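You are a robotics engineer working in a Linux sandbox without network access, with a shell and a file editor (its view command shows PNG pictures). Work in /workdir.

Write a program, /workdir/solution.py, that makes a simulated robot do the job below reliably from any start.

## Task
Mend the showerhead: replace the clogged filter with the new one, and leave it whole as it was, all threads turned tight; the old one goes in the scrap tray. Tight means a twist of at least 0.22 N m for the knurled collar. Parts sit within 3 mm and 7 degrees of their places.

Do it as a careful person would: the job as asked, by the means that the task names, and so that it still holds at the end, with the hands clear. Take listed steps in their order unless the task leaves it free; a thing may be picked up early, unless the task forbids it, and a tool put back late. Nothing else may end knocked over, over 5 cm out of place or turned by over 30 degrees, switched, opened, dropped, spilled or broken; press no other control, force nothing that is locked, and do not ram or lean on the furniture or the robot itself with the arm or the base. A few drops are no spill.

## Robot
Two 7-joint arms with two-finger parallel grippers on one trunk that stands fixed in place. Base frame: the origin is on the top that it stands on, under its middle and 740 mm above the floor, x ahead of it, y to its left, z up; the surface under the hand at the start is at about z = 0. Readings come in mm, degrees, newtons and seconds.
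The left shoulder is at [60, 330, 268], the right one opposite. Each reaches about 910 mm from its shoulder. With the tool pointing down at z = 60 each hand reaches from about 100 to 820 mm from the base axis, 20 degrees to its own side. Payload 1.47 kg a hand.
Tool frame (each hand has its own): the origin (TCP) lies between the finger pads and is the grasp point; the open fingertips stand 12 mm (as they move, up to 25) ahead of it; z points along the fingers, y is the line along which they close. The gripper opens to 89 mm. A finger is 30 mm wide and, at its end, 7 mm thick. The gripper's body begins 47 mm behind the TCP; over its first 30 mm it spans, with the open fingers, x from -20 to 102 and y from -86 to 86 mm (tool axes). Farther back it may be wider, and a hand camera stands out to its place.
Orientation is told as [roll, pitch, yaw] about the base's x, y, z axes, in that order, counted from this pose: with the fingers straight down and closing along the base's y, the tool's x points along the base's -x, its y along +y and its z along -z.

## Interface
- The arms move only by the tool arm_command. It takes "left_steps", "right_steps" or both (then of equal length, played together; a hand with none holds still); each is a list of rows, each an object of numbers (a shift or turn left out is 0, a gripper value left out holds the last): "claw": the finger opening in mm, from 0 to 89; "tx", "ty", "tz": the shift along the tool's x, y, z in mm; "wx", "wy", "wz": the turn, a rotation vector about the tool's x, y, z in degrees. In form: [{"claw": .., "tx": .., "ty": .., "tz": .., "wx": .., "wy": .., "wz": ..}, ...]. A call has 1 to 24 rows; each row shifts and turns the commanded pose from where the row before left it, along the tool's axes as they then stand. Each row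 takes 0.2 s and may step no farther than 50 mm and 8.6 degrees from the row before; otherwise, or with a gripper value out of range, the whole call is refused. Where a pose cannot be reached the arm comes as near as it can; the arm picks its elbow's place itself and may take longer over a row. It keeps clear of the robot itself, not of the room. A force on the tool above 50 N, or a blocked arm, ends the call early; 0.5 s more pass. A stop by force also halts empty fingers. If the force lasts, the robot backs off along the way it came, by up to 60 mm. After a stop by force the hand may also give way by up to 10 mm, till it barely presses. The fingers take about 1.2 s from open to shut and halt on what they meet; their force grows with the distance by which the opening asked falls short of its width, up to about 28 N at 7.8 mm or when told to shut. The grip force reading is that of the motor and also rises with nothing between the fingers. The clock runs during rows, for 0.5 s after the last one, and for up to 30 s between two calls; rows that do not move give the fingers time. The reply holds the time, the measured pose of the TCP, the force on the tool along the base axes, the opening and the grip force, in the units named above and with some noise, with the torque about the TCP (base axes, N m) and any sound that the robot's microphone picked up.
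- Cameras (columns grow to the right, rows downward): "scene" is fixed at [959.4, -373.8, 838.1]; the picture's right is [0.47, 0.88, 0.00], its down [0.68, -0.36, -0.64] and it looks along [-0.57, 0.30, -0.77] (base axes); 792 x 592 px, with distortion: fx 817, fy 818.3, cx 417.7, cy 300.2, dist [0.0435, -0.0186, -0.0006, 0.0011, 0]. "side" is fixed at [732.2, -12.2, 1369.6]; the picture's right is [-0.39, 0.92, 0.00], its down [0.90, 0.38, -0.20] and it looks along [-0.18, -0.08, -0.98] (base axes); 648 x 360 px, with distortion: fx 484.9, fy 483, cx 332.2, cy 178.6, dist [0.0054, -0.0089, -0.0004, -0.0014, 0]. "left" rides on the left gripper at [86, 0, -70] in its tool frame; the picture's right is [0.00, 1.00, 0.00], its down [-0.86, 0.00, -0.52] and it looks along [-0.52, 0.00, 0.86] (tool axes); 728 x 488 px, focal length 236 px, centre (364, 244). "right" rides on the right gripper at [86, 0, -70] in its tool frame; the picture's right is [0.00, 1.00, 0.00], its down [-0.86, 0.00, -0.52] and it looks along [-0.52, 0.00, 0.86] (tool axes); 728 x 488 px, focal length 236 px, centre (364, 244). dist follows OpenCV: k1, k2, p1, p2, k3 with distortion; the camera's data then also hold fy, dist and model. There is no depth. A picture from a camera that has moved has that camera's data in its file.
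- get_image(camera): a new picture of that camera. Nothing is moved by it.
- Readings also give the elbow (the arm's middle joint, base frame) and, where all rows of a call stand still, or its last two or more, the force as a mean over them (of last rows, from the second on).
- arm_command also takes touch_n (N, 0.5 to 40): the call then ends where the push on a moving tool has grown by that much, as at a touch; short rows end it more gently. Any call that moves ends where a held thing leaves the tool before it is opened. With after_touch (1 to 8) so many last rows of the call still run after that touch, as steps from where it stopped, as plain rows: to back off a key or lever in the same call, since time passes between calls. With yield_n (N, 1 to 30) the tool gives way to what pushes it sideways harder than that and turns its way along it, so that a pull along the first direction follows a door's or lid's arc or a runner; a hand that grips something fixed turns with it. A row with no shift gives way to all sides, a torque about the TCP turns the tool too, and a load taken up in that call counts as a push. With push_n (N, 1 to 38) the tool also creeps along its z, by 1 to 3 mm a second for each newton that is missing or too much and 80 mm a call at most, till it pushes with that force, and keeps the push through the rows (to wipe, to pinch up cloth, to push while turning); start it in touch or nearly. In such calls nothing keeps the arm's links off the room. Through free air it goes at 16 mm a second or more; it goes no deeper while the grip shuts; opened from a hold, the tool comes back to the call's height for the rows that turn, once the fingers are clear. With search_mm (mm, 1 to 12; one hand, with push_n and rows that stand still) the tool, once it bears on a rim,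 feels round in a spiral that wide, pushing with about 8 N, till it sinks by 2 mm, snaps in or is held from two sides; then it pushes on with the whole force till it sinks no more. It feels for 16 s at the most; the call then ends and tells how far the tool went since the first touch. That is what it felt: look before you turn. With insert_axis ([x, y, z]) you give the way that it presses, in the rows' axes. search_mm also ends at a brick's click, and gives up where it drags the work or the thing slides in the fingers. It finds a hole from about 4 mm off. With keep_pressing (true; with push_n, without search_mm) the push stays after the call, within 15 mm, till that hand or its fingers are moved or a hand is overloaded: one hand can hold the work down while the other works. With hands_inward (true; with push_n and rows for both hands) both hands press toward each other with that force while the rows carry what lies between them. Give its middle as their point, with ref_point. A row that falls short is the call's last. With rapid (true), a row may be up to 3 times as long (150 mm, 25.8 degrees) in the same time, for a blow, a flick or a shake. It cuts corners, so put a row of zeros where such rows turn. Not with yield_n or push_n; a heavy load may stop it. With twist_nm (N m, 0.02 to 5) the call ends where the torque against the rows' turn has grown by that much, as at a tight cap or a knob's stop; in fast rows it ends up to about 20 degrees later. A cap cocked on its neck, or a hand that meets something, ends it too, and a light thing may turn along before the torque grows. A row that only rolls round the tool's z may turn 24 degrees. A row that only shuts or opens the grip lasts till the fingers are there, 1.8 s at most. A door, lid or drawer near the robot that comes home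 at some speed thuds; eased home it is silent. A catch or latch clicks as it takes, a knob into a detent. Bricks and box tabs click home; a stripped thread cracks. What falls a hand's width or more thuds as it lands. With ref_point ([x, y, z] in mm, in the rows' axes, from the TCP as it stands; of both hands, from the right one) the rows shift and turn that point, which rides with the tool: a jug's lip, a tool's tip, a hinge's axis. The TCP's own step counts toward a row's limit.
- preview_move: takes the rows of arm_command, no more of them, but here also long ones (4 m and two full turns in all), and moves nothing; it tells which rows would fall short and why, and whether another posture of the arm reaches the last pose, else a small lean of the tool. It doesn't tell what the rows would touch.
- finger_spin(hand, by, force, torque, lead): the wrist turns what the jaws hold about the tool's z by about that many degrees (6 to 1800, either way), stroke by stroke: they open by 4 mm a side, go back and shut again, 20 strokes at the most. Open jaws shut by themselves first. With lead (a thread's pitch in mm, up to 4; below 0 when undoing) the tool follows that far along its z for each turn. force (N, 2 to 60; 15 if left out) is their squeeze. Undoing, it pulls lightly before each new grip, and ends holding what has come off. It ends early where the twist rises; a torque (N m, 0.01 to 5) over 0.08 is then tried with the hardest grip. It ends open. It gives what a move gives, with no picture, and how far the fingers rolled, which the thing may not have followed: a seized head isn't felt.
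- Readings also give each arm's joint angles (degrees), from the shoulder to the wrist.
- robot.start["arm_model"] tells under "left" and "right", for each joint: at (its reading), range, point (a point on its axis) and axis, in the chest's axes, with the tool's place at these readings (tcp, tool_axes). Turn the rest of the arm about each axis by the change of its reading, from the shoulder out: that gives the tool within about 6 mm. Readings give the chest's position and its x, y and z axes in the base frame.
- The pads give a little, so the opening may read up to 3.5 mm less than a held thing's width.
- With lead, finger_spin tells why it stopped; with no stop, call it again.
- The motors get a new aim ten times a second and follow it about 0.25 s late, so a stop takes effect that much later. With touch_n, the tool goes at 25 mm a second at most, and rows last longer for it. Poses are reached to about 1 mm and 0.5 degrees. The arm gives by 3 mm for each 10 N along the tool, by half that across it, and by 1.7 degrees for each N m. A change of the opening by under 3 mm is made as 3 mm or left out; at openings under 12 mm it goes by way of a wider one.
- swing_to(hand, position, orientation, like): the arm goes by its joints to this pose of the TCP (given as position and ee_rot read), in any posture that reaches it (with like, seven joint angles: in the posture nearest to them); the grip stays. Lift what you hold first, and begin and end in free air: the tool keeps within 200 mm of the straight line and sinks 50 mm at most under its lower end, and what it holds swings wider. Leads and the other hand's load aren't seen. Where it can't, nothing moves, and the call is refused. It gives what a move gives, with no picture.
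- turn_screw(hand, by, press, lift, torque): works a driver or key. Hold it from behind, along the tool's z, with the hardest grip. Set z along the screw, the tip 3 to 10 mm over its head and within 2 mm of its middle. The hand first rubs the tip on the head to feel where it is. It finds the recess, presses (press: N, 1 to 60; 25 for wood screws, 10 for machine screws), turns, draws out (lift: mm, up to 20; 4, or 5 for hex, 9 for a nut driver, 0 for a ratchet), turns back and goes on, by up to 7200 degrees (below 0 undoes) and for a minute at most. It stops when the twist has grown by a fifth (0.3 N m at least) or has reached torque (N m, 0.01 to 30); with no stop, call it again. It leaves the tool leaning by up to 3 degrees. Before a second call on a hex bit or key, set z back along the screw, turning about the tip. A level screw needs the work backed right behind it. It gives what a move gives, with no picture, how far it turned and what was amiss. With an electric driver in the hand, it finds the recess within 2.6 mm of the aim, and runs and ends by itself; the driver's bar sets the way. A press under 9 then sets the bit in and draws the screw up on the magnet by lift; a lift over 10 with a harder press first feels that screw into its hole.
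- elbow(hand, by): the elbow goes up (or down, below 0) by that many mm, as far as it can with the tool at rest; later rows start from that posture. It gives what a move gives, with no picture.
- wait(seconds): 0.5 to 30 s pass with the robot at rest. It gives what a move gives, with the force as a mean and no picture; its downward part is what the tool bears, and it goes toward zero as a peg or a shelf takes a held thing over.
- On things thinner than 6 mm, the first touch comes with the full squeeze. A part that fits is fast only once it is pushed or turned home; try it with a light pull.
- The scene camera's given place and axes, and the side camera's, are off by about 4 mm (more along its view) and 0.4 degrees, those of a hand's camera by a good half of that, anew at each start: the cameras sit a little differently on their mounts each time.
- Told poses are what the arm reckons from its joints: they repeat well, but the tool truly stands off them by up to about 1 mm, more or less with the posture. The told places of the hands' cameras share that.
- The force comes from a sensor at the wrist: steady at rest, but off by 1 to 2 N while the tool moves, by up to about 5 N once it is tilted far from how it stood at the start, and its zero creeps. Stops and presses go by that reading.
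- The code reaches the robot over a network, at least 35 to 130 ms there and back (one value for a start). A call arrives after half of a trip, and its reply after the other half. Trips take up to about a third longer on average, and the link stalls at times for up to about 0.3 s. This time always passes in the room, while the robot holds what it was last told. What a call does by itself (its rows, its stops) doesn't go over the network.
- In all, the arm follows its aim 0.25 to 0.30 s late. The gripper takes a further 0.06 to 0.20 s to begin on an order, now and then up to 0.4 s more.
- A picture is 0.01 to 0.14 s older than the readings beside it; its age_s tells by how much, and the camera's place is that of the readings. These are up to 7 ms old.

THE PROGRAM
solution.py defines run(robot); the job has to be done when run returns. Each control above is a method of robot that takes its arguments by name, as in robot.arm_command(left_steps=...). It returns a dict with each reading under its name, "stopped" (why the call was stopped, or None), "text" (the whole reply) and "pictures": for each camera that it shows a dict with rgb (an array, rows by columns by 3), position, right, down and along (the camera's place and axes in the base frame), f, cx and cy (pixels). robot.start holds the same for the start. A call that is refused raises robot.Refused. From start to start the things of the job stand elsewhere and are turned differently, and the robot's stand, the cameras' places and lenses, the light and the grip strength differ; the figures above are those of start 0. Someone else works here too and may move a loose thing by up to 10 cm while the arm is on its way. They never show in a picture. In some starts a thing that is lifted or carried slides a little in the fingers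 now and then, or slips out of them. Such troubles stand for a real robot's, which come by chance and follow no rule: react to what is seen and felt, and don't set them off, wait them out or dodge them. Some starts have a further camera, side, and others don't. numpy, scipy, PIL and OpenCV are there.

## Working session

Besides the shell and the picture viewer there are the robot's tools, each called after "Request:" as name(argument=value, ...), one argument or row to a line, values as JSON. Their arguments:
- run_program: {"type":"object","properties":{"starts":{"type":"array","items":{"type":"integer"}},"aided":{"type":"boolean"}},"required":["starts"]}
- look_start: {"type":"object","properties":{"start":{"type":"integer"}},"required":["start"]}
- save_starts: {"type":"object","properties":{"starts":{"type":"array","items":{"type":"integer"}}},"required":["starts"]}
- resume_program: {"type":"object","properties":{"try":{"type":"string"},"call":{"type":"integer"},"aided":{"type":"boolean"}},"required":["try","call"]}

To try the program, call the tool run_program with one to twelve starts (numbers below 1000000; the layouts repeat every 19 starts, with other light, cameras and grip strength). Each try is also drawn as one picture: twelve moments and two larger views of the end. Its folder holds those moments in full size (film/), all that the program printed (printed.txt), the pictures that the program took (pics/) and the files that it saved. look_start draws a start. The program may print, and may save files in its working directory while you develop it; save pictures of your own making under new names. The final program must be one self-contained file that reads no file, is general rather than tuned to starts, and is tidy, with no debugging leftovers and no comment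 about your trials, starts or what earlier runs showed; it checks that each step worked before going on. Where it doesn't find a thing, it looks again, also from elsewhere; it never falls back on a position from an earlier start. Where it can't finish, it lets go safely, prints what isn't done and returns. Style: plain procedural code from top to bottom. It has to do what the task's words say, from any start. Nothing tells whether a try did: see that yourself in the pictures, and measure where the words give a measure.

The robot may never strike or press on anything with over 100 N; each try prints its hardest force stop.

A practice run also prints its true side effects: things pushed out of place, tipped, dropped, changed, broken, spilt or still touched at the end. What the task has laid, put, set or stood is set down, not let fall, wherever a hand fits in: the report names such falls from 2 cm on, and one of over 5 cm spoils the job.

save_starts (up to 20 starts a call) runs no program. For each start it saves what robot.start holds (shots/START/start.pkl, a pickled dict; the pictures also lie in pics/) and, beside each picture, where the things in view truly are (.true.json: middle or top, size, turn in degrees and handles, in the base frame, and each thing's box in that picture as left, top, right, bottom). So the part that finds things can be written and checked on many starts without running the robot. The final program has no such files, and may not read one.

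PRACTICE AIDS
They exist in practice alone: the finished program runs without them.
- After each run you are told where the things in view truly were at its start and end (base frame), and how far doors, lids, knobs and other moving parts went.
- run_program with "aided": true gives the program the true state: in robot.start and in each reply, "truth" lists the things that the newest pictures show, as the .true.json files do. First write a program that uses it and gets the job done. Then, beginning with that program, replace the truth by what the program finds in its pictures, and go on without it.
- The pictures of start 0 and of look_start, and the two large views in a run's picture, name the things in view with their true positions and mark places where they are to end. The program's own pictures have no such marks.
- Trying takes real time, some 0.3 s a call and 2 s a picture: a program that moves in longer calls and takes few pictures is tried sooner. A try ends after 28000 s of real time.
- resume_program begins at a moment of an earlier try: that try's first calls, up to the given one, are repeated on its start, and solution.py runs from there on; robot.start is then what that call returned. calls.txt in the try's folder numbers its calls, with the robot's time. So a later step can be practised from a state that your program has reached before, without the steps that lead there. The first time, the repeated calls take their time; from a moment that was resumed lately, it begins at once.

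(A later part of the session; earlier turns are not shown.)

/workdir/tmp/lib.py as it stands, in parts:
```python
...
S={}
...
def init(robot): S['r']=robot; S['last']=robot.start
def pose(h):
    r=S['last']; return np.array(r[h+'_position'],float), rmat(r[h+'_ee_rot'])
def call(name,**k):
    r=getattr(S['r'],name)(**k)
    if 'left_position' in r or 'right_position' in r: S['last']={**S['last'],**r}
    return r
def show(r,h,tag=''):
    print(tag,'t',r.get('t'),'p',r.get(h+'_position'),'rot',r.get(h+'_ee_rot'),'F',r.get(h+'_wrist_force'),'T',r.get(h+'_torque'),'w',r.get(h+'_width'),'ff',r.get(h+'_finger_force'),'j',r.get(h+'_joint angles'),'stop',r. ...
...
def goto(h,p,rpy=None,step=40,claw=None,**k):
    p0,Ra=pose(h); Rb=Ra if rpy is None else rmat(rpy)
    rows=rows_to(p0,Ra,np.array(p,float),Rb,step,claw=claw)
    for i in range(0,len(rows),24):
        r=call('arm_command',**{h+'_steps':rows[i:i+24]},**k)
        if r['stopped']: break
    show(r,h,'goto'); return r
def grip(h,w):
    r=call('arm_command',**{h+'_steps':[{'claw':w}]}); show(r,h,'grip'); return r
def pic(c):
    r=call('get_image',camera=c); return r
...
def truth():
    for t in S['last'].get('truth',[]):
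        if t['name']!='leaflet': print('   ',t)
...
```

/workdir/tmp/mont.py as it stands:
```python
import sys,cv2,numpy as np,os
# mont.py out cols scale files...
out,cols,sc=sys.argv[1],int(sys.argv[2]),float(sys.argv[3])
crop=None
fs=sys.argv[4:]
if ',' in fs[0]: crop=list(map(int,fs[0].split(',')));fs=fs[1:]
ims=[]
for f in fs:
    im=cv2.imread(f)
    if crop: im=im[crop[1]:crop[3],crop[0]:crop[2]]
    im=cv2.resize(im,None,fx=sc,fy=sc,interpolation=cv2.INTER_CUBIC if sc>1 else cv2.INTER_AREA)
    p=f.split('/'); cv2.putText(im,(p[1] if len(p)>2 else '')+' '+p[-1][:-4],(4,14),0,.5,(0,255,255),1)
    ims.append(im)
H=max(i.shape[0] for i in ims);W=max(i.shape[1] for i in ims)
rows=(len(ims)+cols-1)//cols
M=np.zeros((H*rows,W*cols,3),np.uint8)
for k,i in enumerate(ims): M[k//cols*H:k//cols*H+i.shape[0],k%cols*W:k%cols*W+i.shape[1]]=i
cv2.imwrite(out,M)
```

Request:
run_program(
  starts=[2],
  aided=true,
)

```text
start 2: the program ran to its end; ended at 69 s after 9 calls; force stops 0; side effects: none; picture: runs/003_start2/film.png
truly, at the start (base frame, mm): new filter middle [378.0, -42.0, 30.0], turned 43.0 degrees; spray face middle [500.0, -75.0, 96.0], turned 0.0 degrees; knurled collar middle [500.0, -75.0, 79.0], turned 0.0 degrees; scrap tray top [705.0, -99.0, 4.0], turned 22.0 degrees; leaflet middle [508.0, 167.0, 133.0], turned 7.0 degrees
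truly, at the end (base frame, mm): new filter middle [378.0, -42.0, 30.0], turned 43.0 degrees; spray face middle [500.0, -75.0, 96.0], turned 0.0 degrees; knurled collar middle [500.0, -75.0, 83.0], turned 40.0 degrees; scrap tray top [705.0, -99.0, 4.0], turned 22.0 degrees; scrap tray middle [705.0, -99.0, 14.0], turned 22.0 degrees; leaflet middle [508.0, 167.0, 133.0], turned 7.0 degrees
goto t 2.3 p [500.2, -74.6, 199.8] rot [-0.2, -0.1, -44.9] F [-0.2, 0.2, 0.0] T [-0.02, -0.04, 0.0] w 88.8 ff 0.0 j [81.6, 15.2, -55.8, 110.4, 14.1, 61.9, -115.2] stop None
goto t 3.8 p [500.0, -75.3, 93.6] rot [0.1, 0.2, -44.9] F [0.1, 0.0, -0.1] T [0.0, 0.01, 0.0] w 74.8 ff 0.1 j [75.1, 25.5, -48.2, 117.3, 25.8, 48.1, -123.2] stop None
grip t 6.0 p [499.5, -75.6, 93.6] rot [-0.1, 0.2, -44.9] F [-2.6, -3.1, 0.7] T [0.15, -0.22, -0.1] w 56.0 ff 16.7 j [75.2, 25.5, -48.3, 117.2, 25.7, 48.3, -123.1] stop None
spin t 68.8 p [498.7, -74.9, 97.2] rot [-0.2, 0.2, -4.7] F [-0.1, 0.3, 0.1] T [-0.04, -0.02, 0.01] w 70.3 ff 0.2 j [22.7, 17.2, 7.8, 118.1, -3.4, 45.2, -142.7] stop None
{'stopped': None, 't': 68.8, 'fingers rolled': -760.0, 'strokes': 5}
t: 68.8
left_position: [380.0, 94.3, 380.4]
left_ee_rot: [0.0, 0.0, 0.0]
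left_wrist_force: [0.3, -0.3, 0.1]
left_mean force: [0.36, -0.24, -0.01]
left_torque: [0.03, 0.04, 0.0]
left_width: 88.8
left_finger_force: 0.0
left_joint angles: [47.9, -15.0, -9.7, 107.3, -2.5, 87.5, -141.3]
left_elbow: [49.2, 355.1, 564.0]
right_position: [498.7, -74.9, 97.2]
right_ee_rot: [-0.2, 0.2, -4.7]
right_wrist_force: [-0.1, 0.3, 0.1]
right_mean force: [-0.19, 0.3, 0.22]
right_torque: [-0.04, -0.02, 0.01]
right_width: 70.3
right_finger_force: 0.2
right_joint angles: [22.7, 17.2, 7.8, 118.1, -3.4, 45.2, -142.7]
right_elbow: [183.2, -270.9, 532.9]
chest position: [0.0, 0.0, 268.0]
chest axes: [[1.0, 0.0, 0.0], [0.0, 1.0, 0.0], [0.0, 0.0, 1.0]]
fingers rolled: -760.0
strokes: 5
    {'name': 'new filter', 'centre': [378.0, -42.0, 30.0], 'size': [36.0, 36.0, 60.0], 'yaw': 43.0, 'tilt': 0, 'foot_top_z': [0.0, 60.0]}
    {'name': 'spray face', 'centre': [500.0, -75.0, 96.0], 'size': [49.0, 49.0, 30.0], 'yaw': 0.0, 'tilt': 0, 'foot_top_z': [81.0, 112.0]}
    {'name': 'knurled collar', 'centre': [500.0, -75.0, 83.0], 'size': [58.0, 58.0, 20.0], 'yaw': 40.0, 'tilt': 0, 'foot_top_z': [73.0, 93.0]}
    {'name': 'scrap tray', 'top': [705.0, -99.0, 4.0], 'size': [124.0, 94.0], 'yaw': 22.0}
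    {'name': 'scrap tray', 'centre': [705.0, -99.0, 14.0], 'size': [130.0, 100.0, 28.0], 'yaw': 22.0, 'tilt': 0, 'foot_top_z': [0.0, 28.0]}
```

```bash
cd /workdir; P=runs/003_start2/pics; ls $P; cat runs/003_start2/calls.txt; python3 tmp/mont.py tmp/a.png 2 1.3 $P/00[1-9]*.png $P/01*.png
```

```text
000_left.json
000_left.png
000_right.json
000_right.png
000_scene.json
000_scene.png
000_side.json
000_side.png
002_right.json
002_right.png
004_right.json
004_right.png
007_right.json
007_right.png
010_right.json
010_right.png
011_scene.json
011_scene.png
1 2.3 s arm_command
2 2.4 s get_image
3 3.8 s arm_command
4 3.9 s get_image
5 6.0 s arm_command
6 6.1 s get_image
7 68.8 s finger_spin
8 68.9 s get_image
9 69.0 s get_image
```

View /workdir/tmp/a.png

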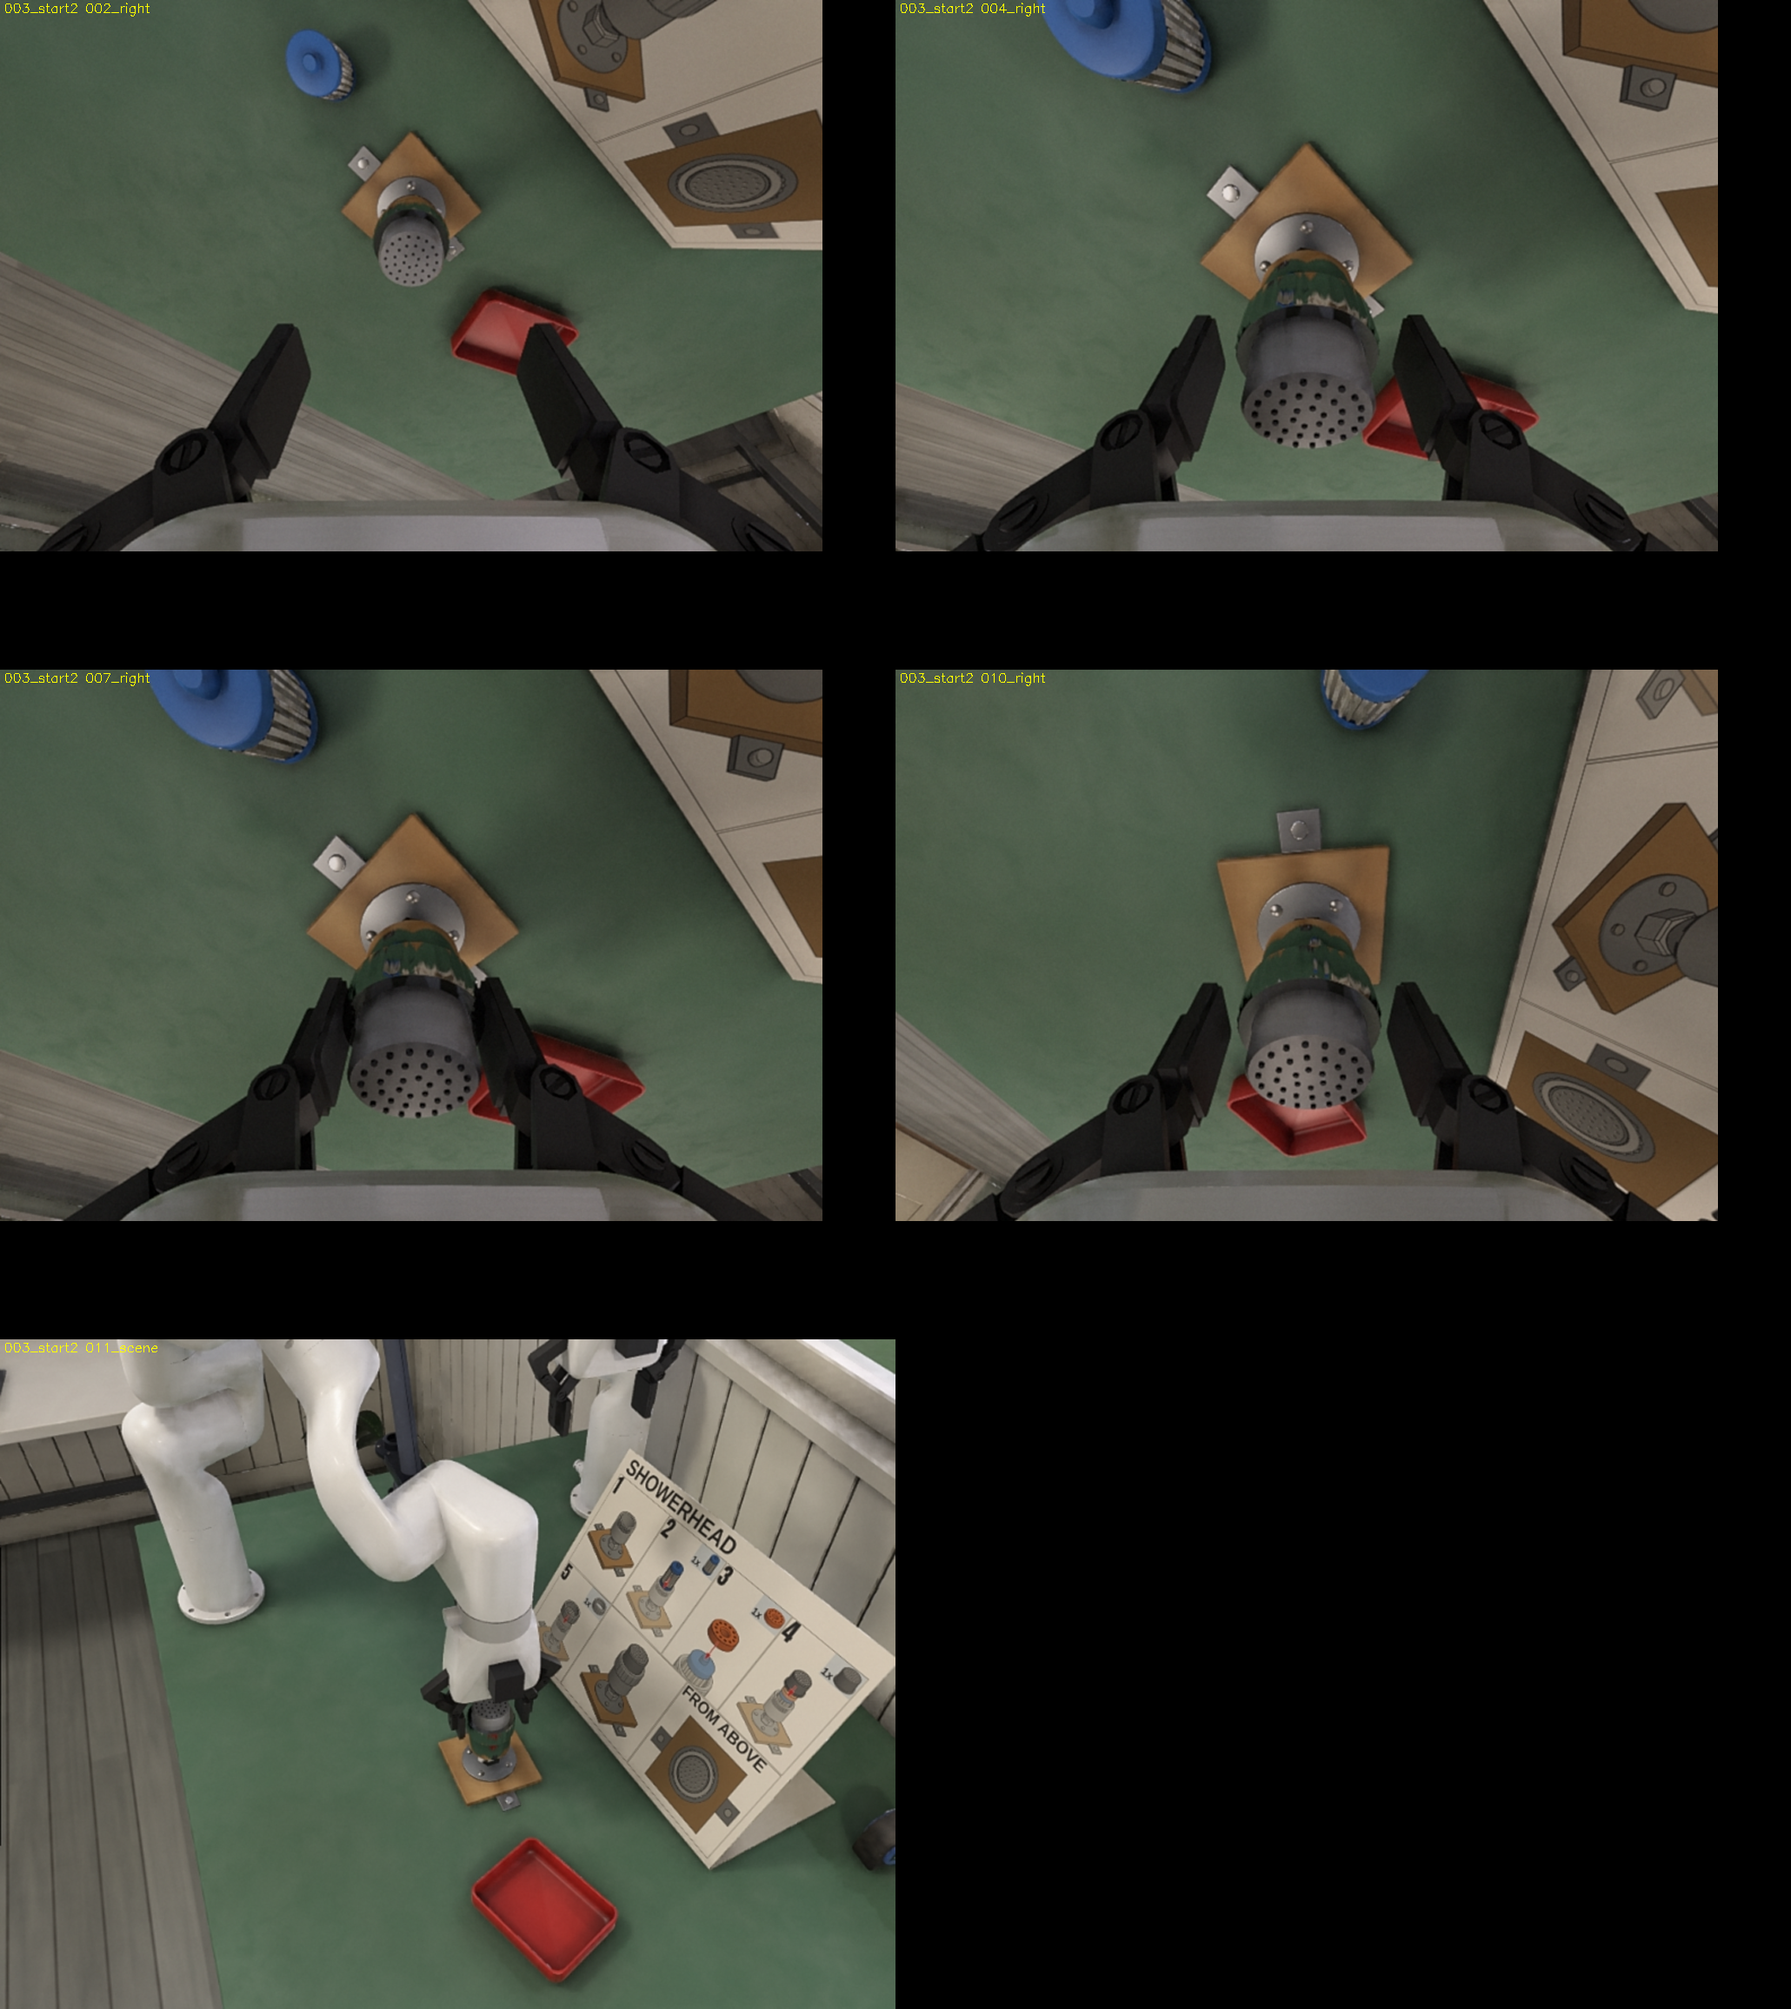

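```bash
cd /workdir; cat >> tmp/lib.py <<'E'
def cmd(h,rows,tag='cmd',**k):
    r=call('arm_command',**{h+'_steps':rows},**k); show(r,h,tag)
    ex={k:v for k,v in r.items() if not k.startswith(('left_','right_','chest','text','truth','pictures')) and k not in('t','stopped')}
    if ex: print('      ',ex)
    return r
def tr(name):
    for t in S['last'].get('truth',[]):
        if t['name']==name: print('     ',t)
E
cat tmp/lib.py > solution.py; cat >> solution.py <<'E'
def run(robot):
    init(robot)
    h='right'
    for i in range(10):
        cmd(h,[{'wz':20}]*6,'back')
        cmd(h,[{'claw':0}],'shut')
        cmd(h,[{'wz':-20}]*6,'turn')
        r=cmd(h,[{'tz':-2},{},{},{}],'pull')
        f=r[h+'_wrist_force'][2]
        pic(h); tr('knurled collar'); tr('spray face')
        if abs(f)<1.8: break
        cmd(h,[{'tz':1.4},{'claw':66}],'open')
    p,R=pose(h)
    goto(h,p+[0,0,60],step=10); pic(h); truth()
    goto(h,[500,-220,170],[0,0,-45]); pic(h)
    goto(h,[500,-220,35]); pic(h)
    cmd(h,[{'tz':5}]*4,touch_n=3)
    pic(h);truth()
    grip(h,75); goto(h,[500,-220,100]); pic(h); goto(h,[500,-220,170]); pic(h); goto(h,[500,-75,170]); pic(h);pic('scene');truth()
E
```

```text
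(no output)
```

Request:
resume_program(
  try="003_start2",
  call=9,
  aided=true,
)

```text
start 2: the program ran to its end; ended at 96 s after 27 calls; force stops 5, the hardest at 83 N; side effects: none; picture: runs/004_start2/film.png
truly, at the start (base frame, mm): new filter middle [378.0, -42.0, 30.0], turned 43.0 degrees; spray face middle [500.0, -75.0, 96.0], turned 0.0 degrees; knurled collar middle [500.0, -75.0, 79.0], turned 0.0 degrees; scrap tray top [705.0, -99.0, 4.0], turned 22.0 degrees; leaflet middle [508.0, 167.0, 133.0], turned 7.0 degrees
truly, at the end (base frame, mm): new filter middle [378.0, -42.0, 30.0], turned 43.0 degrees; spray face middle [500.0, -75.0, 96.0], turned 13.0 degrees; knurled collar middle [500.0, -75.0, 84.0], turned -63.0 degrees; scrap tray top [705.0, -99.0, 4.0], turned 22.0 degrees; leaflet middle [508.0, 167.0, 133.0], turned 7.0 degrees; scrap tray middle [705.0, -99.0, 14.0], turned 22.0 degrees
s so far': '3, the hardest at 55 N', 'stopped in row 2 (right hand)': "the force on the tool changed by as much as was asked; the commanded pose now lies on the row's line, as far along as the tool got"}
    {'name': 'new filter', 'centre': [378.0, -42.0, 30.0], 'size': [36.0, 36.0, 60.0], 'yaw': 43.0, 'tilt': 0, 'foot_top_z': [0.0, 60.0]}
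    {'name': 'spray face', 'centre': [500.0, -75.0, 96.0], 'size': [49.0, 49.0, 30.0], 'yaw': 0.0, 'tilt': 0, 'foot_top_z': [81.0, 112.0]}
    {'name': 'knurled collar', 'centre': [500.0, -75.0, 84.0], 'size': [58.0, 58.0, 20.0], 'yaw': -81.0, 'tilt': 0, 'foot_top_z': [74.0, 94.0]}
    {'name': 'scrap tray', 'top': [705.0, -99.0, 4.0], 'size': [124.0, 94.0], 'yaw': 22.0}
    {'name': 'scrap tray', 'centre': [705.0, -99.0, 14.0], 'size': [130.0, 100.0, 28.0], 'yaw': 22.0, 'tilt': 0, 'foot_top_z': [0.0, 28.0]}
grip t 91.9 p [493.5, -77.2, 105.5] rot [4.5, -1.0, -5.1] F [-0.3, 0.3, -0.2] T [-0.05, -0.05, -0.01] w 74.5 ff 0.0 j [19.2, 13.5, 10.3, 122.9, 1.3, 40.4, -146.8] stop None
goto t 93.1 p [494.0, -97.5, 109.2] rot [6.3, -2.1, -1.6] F [-1.0, 4.9, 0.0] T [0.08, -0.07, 0.04] w 83.7 ff 3.4 j [15.6, 10.9, 11.4, 126.3, 3.9, 38.3, -154.8] stop stopped in row 3 (right hand): the force on the tool passed its limit at 83 N (the readings are from after the stop); the commanded pose is now the measured one
goto t 94.3 p [488.5, -99.1, 119.2] rot [6.2, -2.1, 0.7] F [-0.1, 3.8, 1.2] T [0.05, -0.08, 0.02] w 83.2 ff 2.3 j [14.9, 9.0, 12.1, 126.9, 4.4, 39.9, -157.3] stop stopped in row 3 (right hand): the force on the tool passed its limit at 50 N (the readings are from after the stop); the commanded pose is now the measured one
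goto t 95.5 p [499.4, -77.3, 169.3] rot [6.0, -2.1, 0.3] F [0.1, 0.3, 0.0] T [-0.04, 0.01, -0.01] w 86.5 ff 0.1 j [15.9, 7.7, 12.9, 119.3, 3.5, 48.6, -154.0] stop None
    {'name': 'new filter', 'centre': [378.0, -42.0, 30.0], 'size': [36.0, 36.0, 60.0], 'yaw': 43.0, 'tilt': 0, 'foot_top_z': [0.0, 60.0]}
    {'name': 'spray face', 'centre': [500.0, -75.0, 96.0], 'size': [49.0, 49.0, 30.0], 'yaw': 13.0, 'tilt': 0, 'foot_top_z': [81.0, 112.0]}
    {'name': 'knurled collar', 'centre': [500.0, -75.0, 84.0], 'size': [58.0, 58.0, 20.0], 'yaw': -63.0, 'tilt': 0, 'foot_top_z': [74.0, 94.0]}
    {'name': 'scrap tray', 'top': [705.0, -99.0, 4.0], 'size': [124.0, 94.0], 'yaw': 22.0}
    {'name': 'scrap tray', 'centre': [705.0, -99.0, 14.0], 'size': [130.0, 100.0, 28.0], 'yaw': 22.0, 'tilt': 0, 'foot_top_z': [0.0, 28.0]}
```

```bash
cd /workdir; cut -c1-330 runs/004_start2/printed.txt | head -24
```

```text
back t 71.1 p [498.5, -75.4, 96.8] rot [-0.1, -0.1, -124.8] F [-0.5, 0.2, 0.1] T [-0.04, -0.07, 0.0] w 70.3 ff 0.1 j [36.1, 17.1, -6.2, 118.3, 2.6, 44.9, -26.9] stop None
       {"right joints allow a turn about the tool's z of": [240.0, -160.0]}
shut t 73.1 p [498.9, -75.6, 97.2] rot [0.0, -0.1, -124.9] F [2.0, -0.2, 0.3] T [-0.04, -0.07, 0.02] w 56.0 ff 27.1 j [36.1, 17.0, -6.2, 118.3, 2.5, 44.8, -26.8] stop None
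       {"right joints allow a turn about the tool's z of": [240.0, -160.0]}
turn t 75.0 p [499.7, -75.3, 97.9] rot [0.0, 0.1, -4.8] F [2.1, -0.4, 1.4] T [-0.08, 0.03, -0.04] w 56.0 ff 27.1 j [21.3, 17.2, 9.2, 118.1, -3.8, 45.0, -142.4] stop None
       {"right joints allow a turn about the tool's z of": [360.0, -40.0]}
pull t 76.4 p [499.7, -75.3, 97.9] rot [0.0, 0.1, -4.8] F [4.3, 0.5, -2.6] T [-0.03, -0.02, -0.02] w 56.0 ff 27.5 j [21.3, 17.2, 9.2, 118.1, -3.8, 45.0, -142.4] stop None
       {"right joints allow a turn about the tool's z of": [360.0, -40.0]}
      {'name': 'knurled collar', 'centre': [500.0, -75.0, 84.0], 'size': [58.0, 58.0, 20.0], 'yaw': 160.0, 'tilt': 0, 'foot_top_z': [74.0, 94.0]}
      {'name': 'spray face', 'centre': [500.0, -75.0, 96.0], 'size': [49.0, 49.0, 30.0], 'yaw': 0.0, 'tilt': 0, 'foot_top_z': [81.0, 112.0]}
open t 78.0 p [498.6, -75.0, 97.7] rot [-0.1, 0.3, -4.7] F [-0.2, 0.3, -0.2] T [-0.05, -0.03, 0.0] w 66.4 ff 0.0 j [21.3, 17.2, 9.3, 118.1, -3.8, 45.2, -142.5] stop None
       {"right joints allow a turn about the tool's z of": [360.0, -40.0]}
back t 79.9 p [498.7, -75.7, 97.9] rot [-0.3, -0.3, -124.8] F [-0.1, 0.0, 0.3] T [-0.01, -0.02, 0.01] w 66.4 ff 0.0 j [37.4, 17.1, -7.7, 118.0, 3.3, 45.4, -27.5] stop None
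       {"right joints allow a turn about the tool's z of": [240.0, -160.0]}
shut t 81.9 p [499.1, -75.3, 98.3] rot [-0.2, -0.2, -124.8] F [2.0, -0.7, 2.2] T [-0.08, 0.01, 0.03] w 56.0 ff 27.2 j [37.4, 17.1, -7.6, 118.0, 3.2, 45.3, -27.4] stop None
       {"right joints allow a turn about the tool's z of": [240.0, -160.0]}
turn t 83.8 p [499.4, -75.1, 99.3] rot [-0.2, -0.1, -4.6] F [2.7, -0.7, 2.0] T [-0.05, 0.0, -0.02] w 56.0 ff 27.4 j [22.6, 17.0, 8.0, 118.1, -3.5, 45.1, -142.7] stop None
       {"right joints allow a turn about the tool's z of": [360.0, -40.0]}
pull t 85.2 p [499.4, -75.1, 99.3] rot [-0.2, -0.1, -4.6] F [4.5, 0.3, -1.5] T [-0.03, -0.07, -0.03] w 56.0 ff 26.9 j [22.6, 17.0, 8.0, 118.2, -3.5, 45.1, -142.7] stop None
       {"right joints allow a turn about the tool's z of": [360.0, -40.0]}
      {'name': 'knurled collar', 'centre': [500.0, -75.0, 84.0], 'size': [58.0, 58.0, 20.0], 'yaw': -80.0, 'tilt': 0, 'foot_top_z': [74.0, 94.0]}
      {'name': 'spray face', 'centre': [500.0, -75.0, 96.0], 'size': [49.0, 49.0, 30.0], 'yaw': 0.0, 'tilt': 0, 'foot_top_z': [81.0, 112.0]}
goto t 86.7 p [496.2, -74.7, 104.4] rot [-0.3, 0.4, -4.2] F [0.1, -0.7, 2.3] T [-0.16, -0.03, 0.03] w 56.0 ff 27.6 j [22.3, 16.3, 8.4, 117.9, -3.3, 46.5, -143.2] stop stopped in row 4 (right hand): the force on the tool passed its limit at 50 N (the readings are from after the stop); the commanded pose is now the measured one
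    {'name': 'new filter', 'centre': [378.0, -42.0, 30.0], 'size': [36.0, 36.0, 60.0], 'yaw': 43.0, 'tilt': 0, 'foot_top_z': [0.0, 60.0]}
```

```bash
cd /workdir; sed -i "s/and k not in('t','stopped')}/and k not in('t','stopped') and 'allow' not in k}/" tmp/lib.py
cat tmp/lib.py > solution.py; cat >> solution.py <<'E'
def run(robot):
    init(robot)
    h='right'
    z=97.5
    for i in range(12):
        goto(h,[499,-75.3,z],[0,0,-5])
        cmd(h,[{'wz':20}]*6,'back')
        cmd(h,[{'claw':0}],'shut')
        cmd(h,[{'wz':-20}]*6,'turn')
        r=cmd(h,[{'tz':-2}]*5,'pull',touch_n=5)
        pic(h); tr('knurled collar'); tr('spray face')
        if not r['stopped']: break
        z+=0.67
        cmd(h,[{'tz':1.4},{'claw':66}],'open')
    else: return
    p,R=pose(h)
    r=goto(h,p+[0,0,60],step=10,touch_n=8); pic(h); truth()
    if r['stopped']: return
    goto(h,[500,-220,170],[0,0,-45]); pic(h)
    goto(h,[500,-220,35]); pic(h)
    cmd(h,[{'tz':5}]*4,touch_n=3)
    pic(h);truth()
    grip(h,75); goto(h,[500,-220,100]); pic(h); goto(h,[500,-220,170]); pic(h); goto(h,[500,-75,170]); pic(h);pic('scene');truth()
E
```

```text
(no output)
```

Request:
resume_program(
  try="003_start2",
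  call=9,
  aided=true,
)

```text
start 2: the program ran to its end; ended at 110 s after 36 calls; force stops 0; side effects: none; picture: runs/005_start2/film.png
truly, at the start (base frame, mm): new filter middle [378.0, -42.0, 30.0], turned 43.0 degrees; spray face middle [500.0, -75.0, 96.0], turned 0.0 degrees; knurled collar middle [500.0, -75.0, 79.0], turned 0.0 degrees; scrap tray top [705.0, -99.0, 4.0], turned 22.0 degrees; leaflet middle [508.0, 167.0, 133.0], turned 7.0 degrees
truly, at the end (base frame, mm): new filter middle [378.0, -42.0, 30.0], turned 43.0 degrees; spray face middle [500.0, -75.0, 96.0], turned 0.0 degrees; knurled collar middle [501.0, -221.0, 10.0], turned 0.0 degrees; scrap tray top [705.0, -99.0, 4.0], turned 22.0 degrees; leaflet middle [508.0, 167.0, 133.0], turned 7.0 degrees; scrap tray middle [705.0, -99.0, 14.0], turned 22.0 degrees
stop None
cmd t 104.1 p [499.7, -220.4, 24.4] rot [0.2, 0.0, -45.1] F [-0.7, 0.4, 0.7] T [-0.11, -0.04, 0.01] w 56.0 ff 27.9 j [9.6, 18.0, 4.2, 132.4, -2.5, 29.5, -119.1] stop stopped in row 4 (right hand): the force on the tool changed by as much as was asked; the commanded pose now lies on the row's line, as far along as the tool got
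       {'stopped in row 4 (right hand)': "the force on the tool changed by as much as was asked; the commanded pose now lies on the row's line, as far along as the tool got"}
    {'name': 'new filter', 'centre': [378.0, -42.0, 30.0], 'size': [36.0, 36.0, 60.0], 'yaw': 43.0, 'tilt': 0, 'foot_top_z': [0.0, 60.0]}
    {'name': 'spray face', 'centre': [500.0, -75.0, 96.0], 'size': [49.0, 49.0, 30.0], 'yaw': 0.0, 'tilt': 0, 'foot_top_z': [81.0, 112.0]}
    {'name': 'knurled collar', 'centre': [501.0, -221.0, 10.0], 'size': [58.0, 58.0, 20.0], 'yaw': 0.0, 'tilt': 0, 'foot_top_z': [0.0, 20.0]}
    {'name': 'scrap tray', 'top': [705.0, -99.0, 4.0], 'size': [124.0, 94.0], 'yaw': 22.0}
    {'name': 'scrap tray', 'centre': [705.0, -99.0, 14.0], 'size': [130.0, 100.0, 28.0], 'yaw': 22.0, 'tilt': 0, 'foot_top_z': [0.0, 28.0]}
grip t 105.5 p [499.7, -220.4, 24.3] rot [0.1, 0.0, -45.1] F [-0.5, 0.5, -0.1] T [-0.06, -0.08, 0.01] w 75.3 ff 0.1 j [9.6, 18.0, 4.2, 132.4, -2.5, 29.5, -119.1] stop None
goto t 106.5 p [499.9, -219.8, 100.1] rot [0.3, -0.1, -45.1] F [0.1, 0.5, -0.2] T [-0.07, 0.01, 0.0] w 75.3 ff 0.0 j [8.7, 7.7, 5.4, 130.8, -1.0, 41.3, -120.1] stop None
goto t 107.9 p [500.6, -220.4, 169.9] rot [0.2, -0.1, -45.1] F [-0.2, 0.4, -0.7] T [-0.07, -0.03, 0.0] w 75.3 ff 0.2 j [8.3, 0.8, 5.6, 126.1, -0.1, 52.9, -120.9] stop None
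goto t 109.5 p [500.1, -74.1, 170.2] rot [0.0, -0.1, -45.2] F [-0.6, 0.2, 0.0] T [-0.02, -0.1, 0.01] w 75.3 ff 0.0 j [17.7, 11.0, 13.2, 113.6, -3.2, 55.7, -102.3] stop None
    {'name': 'new filter', 'centre': [378.0, -42.0, 30.0], 'size': [36.0, 36.0, 60.0], 'yaw': 43.0, 'tilt': 0, 'foot_top_z': [0.0, 60.0]}
    {'name': 'spray face', 'centre': [500.0, -75.0, 96.0], 'size': [49.0, 49.0, 30.0], 'yaw': 0.0, 'tilt': 0, 'foot_top_z': [81.0, 112.0]}
    {'name': 'knurled collar', 'centre': [501.0, -221.0, 10.0], 'size': [58.0, 58.0, 20.0], 'yaw': 0.0, 'tilt': 0, 'foot_top_z': [0.0, 20.0]}
    {'name': 'scrap tray', 'top': [705.0, -99.0, 4.0], 'size': [124.0, 94.0], 'yaw': 22.0}
    {'name': 'scrap tray', 'centre': [705.0, -99.0, 14.0], 'size': [130.0, 100.0, 28.0], 'yaw': 22.0, 'tilt': 0, 'foot_top_z': [0.0, 28.0]}
```

```bash
cd /workdir; grep -v "^back\|^open\|^goto.*rot \[[^]]*-[45]\.[0-9]\]" runs/005_start2/printed.txt | sed 's/ j \[[^]]*\]//' | cut -c1-230 
```

```text
shut t 73.8 p [499.0, -75.5, 97.2] rot [0.0, 0.0, -125.2] F [-0.2, 0.4, 0.5] T [-0.08, -0.01, 0.01] w 56.0 ff 27.1 stop None
turn t 75.6 p [499.5, -75.1, 98.1] rot [0.0, 0.2, -4.9] F [-0.4, 0.7, 0.4] T [-0.07, -0.08, 0.02] w 56.0 ff 27.3 stop None
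pull t 76.8 p [499.5, -75.1, 98.1] rot [0.0, 0.2, -5.0] F [0.0, 0.6, 0.1] T [-0.05, -0.03, 0.03] w 56.0 ff 27.6 stop stopped in row 3 (right hand): the force on the tool changed by as much as was asked; the commanded pose now lies
       {'stopped in row 3 (right hand)': "the force on the tool changed by as much as was asked; the commanded pose now lies on the row's line, as far along as the tool got"}
      {'name': 'knurled collar', 'centre': [500.0, -75.0, 84.0], 'size': [58.0, 58.0, 20.0], 'yaw': 160.0, 'tilt': 0, 'foot_top_z': [74.0, 94.0]}
      {'name': 'spray face', 'centre': [500.0, -75.0, 96.0], 'size': [49.0, 49.0, 30.0], 'yaw': 0.0, 'tilt': 0, 'foot_top_z': [81.0, 112.0]}
shut t 83.0 p [499.0, -75.1, 97.6] rot [0.4, 0.0, -125.1] F [2.2, 0.1, 0.1] T [-0.07, -0.02, 0.02] w 56.0 ff 27.0 stop None
turn t 84.8 p [499.1, -75.2, 98.4] rot [0.3, -0.2, -5.1] F [3.1, -0.5, 0.0] T [-0.09, -0.07, -0.04] w 56.0 ff 27.2 stop None
pull t 86.0 p [499.1, -75.2, 98.4] rot [0.3, -0.2, -4.9] F [0.7, -0.2, 0.2] T [-0.06, -0.09, 0.03] w 56.0 ff 27.5 stop stopped in row 3 (right hand): the force on the tool changed by as much as was asked; the commanded pose now li
       {'stopped in row 3 (right hand)': "the force on the tool changed by as much as was asked; the commanded pose now lies on the row's line, as far along as the tool got"}
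      {'name': 'knurled collar', 'centre': [500.0, -75.0, 84.0], 'size': [58.0, 58.0, 20.0], 'yaw': -80.0, 'tilt': 0, 'foot_top_z': [74.0, 94.0]}
      {'name': 'spray face', 'centre': [500.0, -75.0, 96.0], 'size': [49.0, 49.0, 30.0], 'yaw': 0.0, 'tilt': 0, 'foot_top_z': [81.0, 112.0]}
shut t 92.2 p [499.2, -75.1, 98.6] rot [0.0, -0.4, -125.0] F [-0.5, 0.3, 0.3] T [-0.03, -0.06, 0.0] w 56.0 ff 27.4 stop None
turn t 94.1 p [498.9, -74.8, 99.1] rot [-0.4, 0.0, -4.8] F [-0.5, 0.4, 0.0] T [-0.03, -0.08, 0.01] w 56.0 ff 27.6 stop None
pull t 95.7 p [498.7, -75.3, 108.8] rot [-0.3, 0.0, -5.0] F [0.0, 0.5, -0.6] T [-0.07, -0.01, -0.01] w 56.0 ff 27.6 stop None
      {'name': 'knurled collar', 'centre': [500.0, -75.0, 94.0], 'size': [58.0, 58.0, 20.0], 'yaw': 40.0, 'tilt': 0, 'foot_top_z': [84.0, 105.0]}
      {'name': 'spray face', 'centre': [500.0, -75.0, 96.0], 'size': [49.0, 49.0, 30.0], 'yaw': 0.0, 'tilt': 0, 'foot_top_z': [81.0, 112.0]}
    {'name': 'new filter', 'centre': [378.0, -42.0, 30.0], 'size': [36.0, 36.0, 60.0], 'yaw': 43.0, 'tilt': 0, 'foot_top_z': [0.0, 60.0]}
    {'name': 'spray face', 'centre': [500.0, -75.0, 96.0], 'size': [49.0, 49.0, 30.0], 'yaw': 0.0, 'tilt': 0, 'foot_top_z': [81.0, 112.0]}
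    {'name': 'knurled collar', 'centre': [500.0, -75.0, 155.0], 'size': [58.0, 58.0, 20.0], 'yaw': 40.0, 'tilt': 0, 'foot_top_z': [144.0, 165.0]}
    {'name': 'scrap tray', 'top': [705.0, -99.0, 4.0], 'size': [124.0, 94.0], 'yaw': 22.0}
    {'name': 'scrap tray', 'centre': [705.0, -99.0, 14.0], 'size': [130.0, 100.0, 28.0], 'yaw': 22.0, 'tilt': 0, 'foot_top_z': [0.0, 28.0]}
goto t 100.9 p [499.6, -219.3, 169.6] rot [0.2, -0.1, -45.2] F [-0.4, 0.5, -0.6] T [-0.07, -0.05, 0.0] w 56.0 ff 27.7 stop None
goto t 102.5 p [500.3, -220.2, 34.5] rot [0.2, 0.0, -45.1] F [-0.5, 0.6, -0.8] T [-0.08, -0.08, 0.0] w 56.0 ff 27.5 stop None
cmd t 104.1 p [499.7, -220.4, 24.4] rot [0.2, 0.0, -45.1] F [-0.7, 0.4, 0.7] T [-0.11, -0.04, 0.01] w 56.0 ff 27.9 stop stopped in row 4 (right hand): the force on the tool changed by as much as was asked; the commanded pose now l
       {'stopped in row 4 (right hand)': "the force on the tool changed by as much as was asked; the commanded pose now lies on the row's line, as far along as the tool got"}
    {'name': 'new filter', 'centre': [378.0, -42.0, 30.0], 'size': [36.0, 36.0, 60.0], 'yaw': 43.0, 'tilt': 0, 'foot_top_z': [0.0, 60.0]}
    {'name': 'spray face', 'centre': [500.0, -75.0, 96.0], 'size': [49.0, 49.0, 30.0], 'yaw': 0.0, 'tilt': 0, 'foot_top_z': [81.0, 112.0]}
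    {'name': 'knurled collar', 'centre': [501.0, -221.0, 10.0], 'size': [58.0, 58.0, 20.0], 'yaw': 0.0, 'tilt': 0, 'foot_top_z': [0.0, 20.0]}
    {'name': 'scrap tray', 'top': [705.0, -99.0, 4.0], 'size': [124.0, 94.0], 'yaw': 22.0}
    {'name': 'scrap tray', 'centre': [705.0, -99.0, 14.0], 'size': [130.0, 100.0, 28.0], 'yaw': 22.0, 'tilt': 0, 'foot_top_z': [0.0, 28.0]}
grip t 105.5 p [499.7, -220.4, 24.3] rot [0.1, 0.0, -45.1] F [-0.5, 0.5, -0.1] T [-0.06, -0.08, 0.01] w 75.3 ff 0.1 stop None
goto t 106.5 p [499.9, -219.8, 100.1] rot [0.3, -0.1, -45.1] F [0.1, 0.5, -0.2] T [-0.07, 0.01, 0.0] w 75.3 ff 0.0 stop None
goto t 107.9 p [500.6, -220.4, 169.9] rot [0.2, -0.1, -45.1] F [-0.2, 0.4, -0.7] T [-0.07, -0.03, 0.0] w 75.3 ff 0.2 stop None
goto t 109.5 p [500.1, -74.1, 170.2] rot [0.0, -0.1, -45.2] F [-0.6, 0.2, 0.0] T [-0.02, -0.1, 0.01] w 75.3 ff 0.0 stop None
    {'name': 'new filter', 'centre': [378.0, -42.0, 30.0], 'size': [36.0, 36.0, 60.0], 'yaw': 43.0, 'tilt': 0, 'foot_top_z': [0.0, 60.0]}
    {'name': 'spray face', 'centre': [500.0, -75.0, 96.0], 'size': [49.0, 49.0, 30.0], 'yaw': 0.0, 'tilt': 0, 'foot_top_z': [81.0, 112.0]}
    {'name': 'knurled collar', 'centre': [501.0, -221.0, 10.0], 'size': [58.0, 58.0, 20.0], 'yaw': 0.0, 'tilt': 0, 'foot_top_z': [0.0, 20.0]}
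    {'name': 'scrap tray', 'top': [705.0, -99.0, 4.0], 'size': [124.0, 94.0], 'yaw': 22.0}
    {'name': 'scrap tray', 'centre': [705.0, -99.0, 14.0], 'size': [130.0, 100.0, 28.0], 'yaw': 22.0, 'tilt': 0, 'foot_top_z': [0.0, 28.0]}
```

```bash
cd /workdir; tail -3 runs/005_start2/calls.txt
cat tmp/lib.py > solution.py; cat >> solution.py <<'E'
def run(robot):
    init(robot)
    h='right'
    goto(h,[499.2,-75.2,135],[0,0,-45],claw=64); 
    goto(h,[499.2,-75.2,116],step=10); pic(h)
    grip(h,0); pic(h)
    r=cmd(h,[{'tz':-4}]*10,'pull',touch_n=10); pic(h); truth()
    if r['stopped']: return
    goto(h,[500,-75,190]); pic(h)
    goto(h,[410,-220,190],[0,0,-45]); pic(h)
    goto(h,[410,-220,45]); pic(h)
    cmd(h,[{'tz':5}]*4,touch_n=3)
    pic(h);truth()
    grip(h,64); goto(h,[410,-220,100]); pic(h); goto(h,[410,-220,170],claw=89); pic(h); goto(h,[500,-75,170]); pic(h);goto(h,[500,-75,125]); pic(h);pic('scene');truth()
E
```

```text
43 109.5 s arm_command
44 109.6 s get_image
45 109.8 s get_image
```

Request:
resume_program(
  try="005_start2",
  call=45,
  aided=true,
)

```text
start 2: the program ran to its end; ended at 131 s after 25 calls; force stops 0; side effects: none; picture: runs/006_start2/film.png
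truly, at the start (base frame, mm): new filter middle [378.0, -42.0, 30.0], turned 43.0 degrees; spray face middle [500.0, -75.0, 96.0], turned 0.0 degrees; knurled collar middle [500.0, -75.0, 79.0], turned 0.0 degrees; scrap tray top [705.0, -99.0, 4.0], turned 22.0 degrees; leaflet middle [508.0, 167.0, 133.0], turned 7.0 degrees
truly, at the end (base frame, mm): new filter middle [378.0, -42.0, 30.0], turned 43.0 degrees; diffuser disc middle [500.0, -75.0, 102.0], turned 0.0 degrees; spray face middle [384.0, -369.0, 15.0], turned -32.0 degrees; knurled collar middle [501.0, -221.0, 10.0], turned 0.0 degrees; clogged filter middle [500.0, -75.0, 74.0], turned 0.0 degrees; scrap tray top [705.0, -99.0, 4.0], turned 22.0 degrees; scrap tray middle [705.0, -99.0, 14.0], turned 22.0 degrees; leaflet middle [508.0, 167.0, 133.0], turned 7.0 degrees
5.9, 6.5, 150.3, -1.1, 24.0, -116.8] stop None
    {'name': 'new filter', 'centre': [378.0, -42.0, 30.0], 'size': [36.0, 36.0, 60.0], 'yaw': 43.0, 'tilt': 0, 'foot_top_z': [0.0, 60.0]}
    {'name': 'spray face', 'centre': [384.0, -369.0, 15.0], 'size': [49.0, 49.0, 30.0], 'yaw': -32.0, 'tilt': 180, 'foot_top_z': [0.0, 31.0]}
    {'name': 'knurled collar', 'centre': [501.0, -221.0, 10.0], 'size': [58.0, 58.0, 20.0], 'yaw': 0.0, 'tilt': 0, 'foot_top_z': [0.0, 20.0]}
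    {'name': 'scrap tray', 'top': [705.0, -99.0, 4.0], 'size': [124.0, 94.0], 'yaw': 22.0}
    {'name': 'scrap tray', 'centre': [705.0, -99.0, 14.0], 'size': [130.0, 100.0, 28.0], 'yaw': 22.0, 'tilt': 0, 'foot_top_z': [0.0, 28.0]}
grip t 125.2 p [409.5, -219.6, 24.9] rot [0.0, 0.3, -45.0] F [-0.2, 0.7, -0.2] T [-0.11, -0.04, 0.0] w 64.4 ff 0.0 j [10.7, 5.9, 6.5, 150.4, -1.1, 23.9, -116.8] stop None
goto t 126.3 p [410.1, -220.4, 100.2] rot [0.1, 0.2, -45.0] F [-0.7, 0.2, -0.3] T [-0.03, -0.1, -0.01] w 64.4 ff 0.0 j [10.5, -7.1, 6.9, 148.3, 1.6, 38.8, -118.9] stop None
goto t 127.5 p [409.7, -220.0, 170.4] rot [0.1, 0.2, -45.0] F [-0.9, 0.7, 0.2] T [-0.09, -0.13, 0.01] w 88.8 ff 0.0 j [10.9, -15.7, 6.3, 143.1, 2.4, 52.5, -119.5] stop None
goto t 129.2 p [501.4, -74.3, 170.0] rot [-0.1, 0.2, -45.1] F [-0.2, 0.5, 0.3] T [-0.07, -0.05, 0.01] w 88.8 ff 0.0 j [17.2, 11.4, 13.6, 113.1, -3.0, 56.0, -102.7] stop None
goto t 130.5 p [499.5, -75.2, 124.8] rot [0.0, 0.2, -45.0] F [0.0, 0.2, 0.2] T [-0.03, 0.0, -0.01] w 88.8 ff 0.1 j [17.3, 14.7, 13.4, 116.8, -4.2, 49.0, -101.9] stop None
    {'name': 'new filter', 'centre': [378.0, -42.0, 30.0], 'size': [36.0, 36.0, 60.0], 'yaw': 43.0, 'tilt': 0, 'foot_top_z': [0.0, 60.0]}
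    {'name': 'diffuser disc', 'centre': [500.0, -75.0, 102.0], 'size': [36.0, 36.0, 9.0], 'yaw': 0.0, 'tilt': 0, 'foot_top_z': [97.0, 106.0]}
    {'name': 'spray face', 'centre': [384.0, -369.0, 15.0], 'size': [49.0, 49.0, 30.0], 'yaw': -32.0, 'tilt': 180, 'foot_top_z': [0.0, 31.0]}
    {'name': 'knurled collar', 'centre': [501.0, -221.0, 10.0], 'size': [58.0, 58.0, 20.0], 'yaw': 0.0, 'tilt': 0, 'foot_top_z': [0.0, 20.0]}
    {'name': 'clogged filter', 'centre': [500.0, -75.0, 74.0], 'size': [36.0, 36.0, 60.0], 'yaw': 0.0, 'tilt': 0, 'foot_top_z': [44.0, 104.0]}
    {'name': 'scrap tray', 'top': [705.0, -99.0, 4.0], 'size': [124.0, 94.0], 'yaw': 22.0}
    {'name': 'scrap tray', 'centre': [705.0, -99.0, 14.0], 'size': [130.0, 100.0, 28.0], 'yaw': 22.0, 'tilt': 0, 'foot_top_z': [0.0, 28.0]}
```

```bash
cd /workdir; grep -v "tray\|new filter" runs/006_start2/printed.txt | sed 's/ j \[[^]]*\]//' | cut -c1-200 | head -20; ls runs/005_start2/pics runs/006_start2/pics | grep png; tail -1 runs/006_start2/calls.txt
```

```text
goto t 111.3 p [499.1, -75.9, 134.6] rot [0.1, -0.1, -45.1] F [-0.7, 0.3, 0.4] T [-0.04, -0.1, 0.0] w 64.4 ff 0.1 stop None
goto t 112.3 p [499.1, -74.7, 116.4] rot [0.1, 0.0, -45.1] F [-0.3, 0.2, 0.3] T [-0.03, -0.06, 0.0] w 64.4 ff 0.2 stop None
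grip t 114.5 p [499.2, -74.7, 116.5] rot [0.1, 0.0, -45.1] F [-0.3, 0.3, 0.3] T [-0.05, -0.04, 0.0] w 43.7 ff 27.4 stop None
pull t 117.2 p [499.4, -75.0, 156.5] rot [0.1, -0.1, -45.1] F [-0.6, 0.2, -0.2] T [-0.03, -0.09, -0.01] w 43.7 ff 27.3 stop None
    {'name': 'spray face', 'centre': [500.0, -75.0, 136.0], 'size': [49.0, 49.0, 30.0], 'yaw': 0.0, 'tilt': 0, 'foot_top_z': [121.0, 151.0]}
    {'name': 'knurled collar', 'centre': [501.0, -221.0, 10.0], 'size': [58.0, 58.0, 20.0], 'yaw': 0.0, 'tilt': 0, 'foot_top_z': [0.0, 20.0]}
goto t 118.3 p [500.1, -75.0, 190.2] rot [0.0, 0.0, -45.0] F [-0.2, -0.1, 0.0] T [0.02, -0.02, -0.02] w 43.7 ff 27.7 stop None
goto t 120.2 p [409.9, -219.5, 189.9] rot [0.1, 0.2, -45.0] F [-0.1, 0.5, 0.3] T [-0.07, -0.02, 0.0] w 8.4 ff 0.8 stop stopped in row 5 (right hand): the held thing left the tool; the commanded pose i
goto t 121.8 p [409.6, -220.0, 45.6] rot [-0.1, 0.3, -45.0] F [-0.7, 0.8, 0.0] T [-0.12, -0.1, -0.02] w 0.0 ff 15.4 stop None
cmd t 123.4 p [409.6, -219.7, 25.0] rot [0.0, 0.3, -45.0] F [-0.3, 0.4, -0.2] T [-0.06, -0.05, 0.0] w 0.0 ff 15.1 stop None
    {'name': 'spray face', 'centre': [384.0, -369.0, 15.0], 'size': [49.0, 49.0, 30.0], 'yaw': -32.0, 'tilt': 180, 'foot_top_z': [0.0, 31.0]}
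    {'name': 'knurled collar', 'centre': [501.0, -221.0, 10.0], 'size': [58.0, 58.0, 20.0], 'yaw': 0.0, 'tilt': 0, 'foot_top_z': [0.0, 20.0]}
grip t 125.2 p [409.5, -219.6, 24.9] rot [0.0, 0.3, -45.0] F [-0.2, 0.7, -0.2] T [-0.11, -0.04, 0.0] w 64.4 ff 0.0 stop None
goto t 126.3 p [410.1, -220.4, 100.2] rot [0.1, 0.2, -45.0] F [-0.7, 0.2, -0.3] T [-0.03, -0.1, -0.01] w 64.4 ff 0.0 stop None
goto t 127.5 p [409.7, -220.0, 170.4] rot [0.1, 0.2, -45.0] F [-0.9, 0.7, 0.2] T [-0.09, -0.13, 0.01] w 88.8 ff 0.0 stop None
goto t 129.2 p [501.4, -74.3, 170.0] rot [-0.1, 0.2, -45.1] F [-0.2, 0.5, 0.3] T [-0.07, -0.05, 0.01] w 88.8 ff 0.0 stop None
goto t 130.5 p [499.5, -75.2, 124.8] rot [0.0, 0.2, -45.0] F [0.0, 0.2, 0.2] T [-0.03, 0.0, -0.01] w 88.8 ff 0.1 stop None
    {'name': 'diffuser disc', 'centre': [500.0, -75.0, 102.0], 'size': [36.0, 36.0, 9.0], 'yaw': 0.0, 'tilt': 0, 'foot_top_z': [97.0, 106.0]}
    {'name': 'spray face', 'centre': [384.0, -369.0, 15.0], 'size': [49.0, 49.0, 30.0], 'yaw': -32.0, 'tilt': 180, 'foot_top_z': [0.0, 31.0]}
    {'name': 'knurled collar', 'centre': [501.0, -221.0, 10.0], 'size': [58.0, 58.0, 20.0], 'yaw': 0.0, 'tilt': 0, 'foot_top_z': [0.0, 20.0]}
013_scene.png
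020_right.png
028_right.png
037_right.png
039_right.png
042_right.png
044_right.png
046_right.png
050_right.png
052_right.png
054_right.png
055_scene.png
056_scene.png
059_right.png
061_right.png
064_right.png
066_right.png
068_right.png
070_right.png
072_right.png
076_right.png
078_right.png
080_right.png
083_right.png
084_scene.png
70 130.7 s get_image
```

```bash
cd /workdir; P=runs/006_start2/pics;Q=runs/005_start2/pics; python3 tmp/mont.py tmp/a.png 3 0.9 $Q/039_right.png $Q/046_right.png $Q/050_right.png $Q/052_right.png $P/061_right.png $P/066_right.png $P/068_right.png $P/078_right.png $P/080_right.png $P/083_right.png $P/084_scene.png
```

```text
(no output)
```

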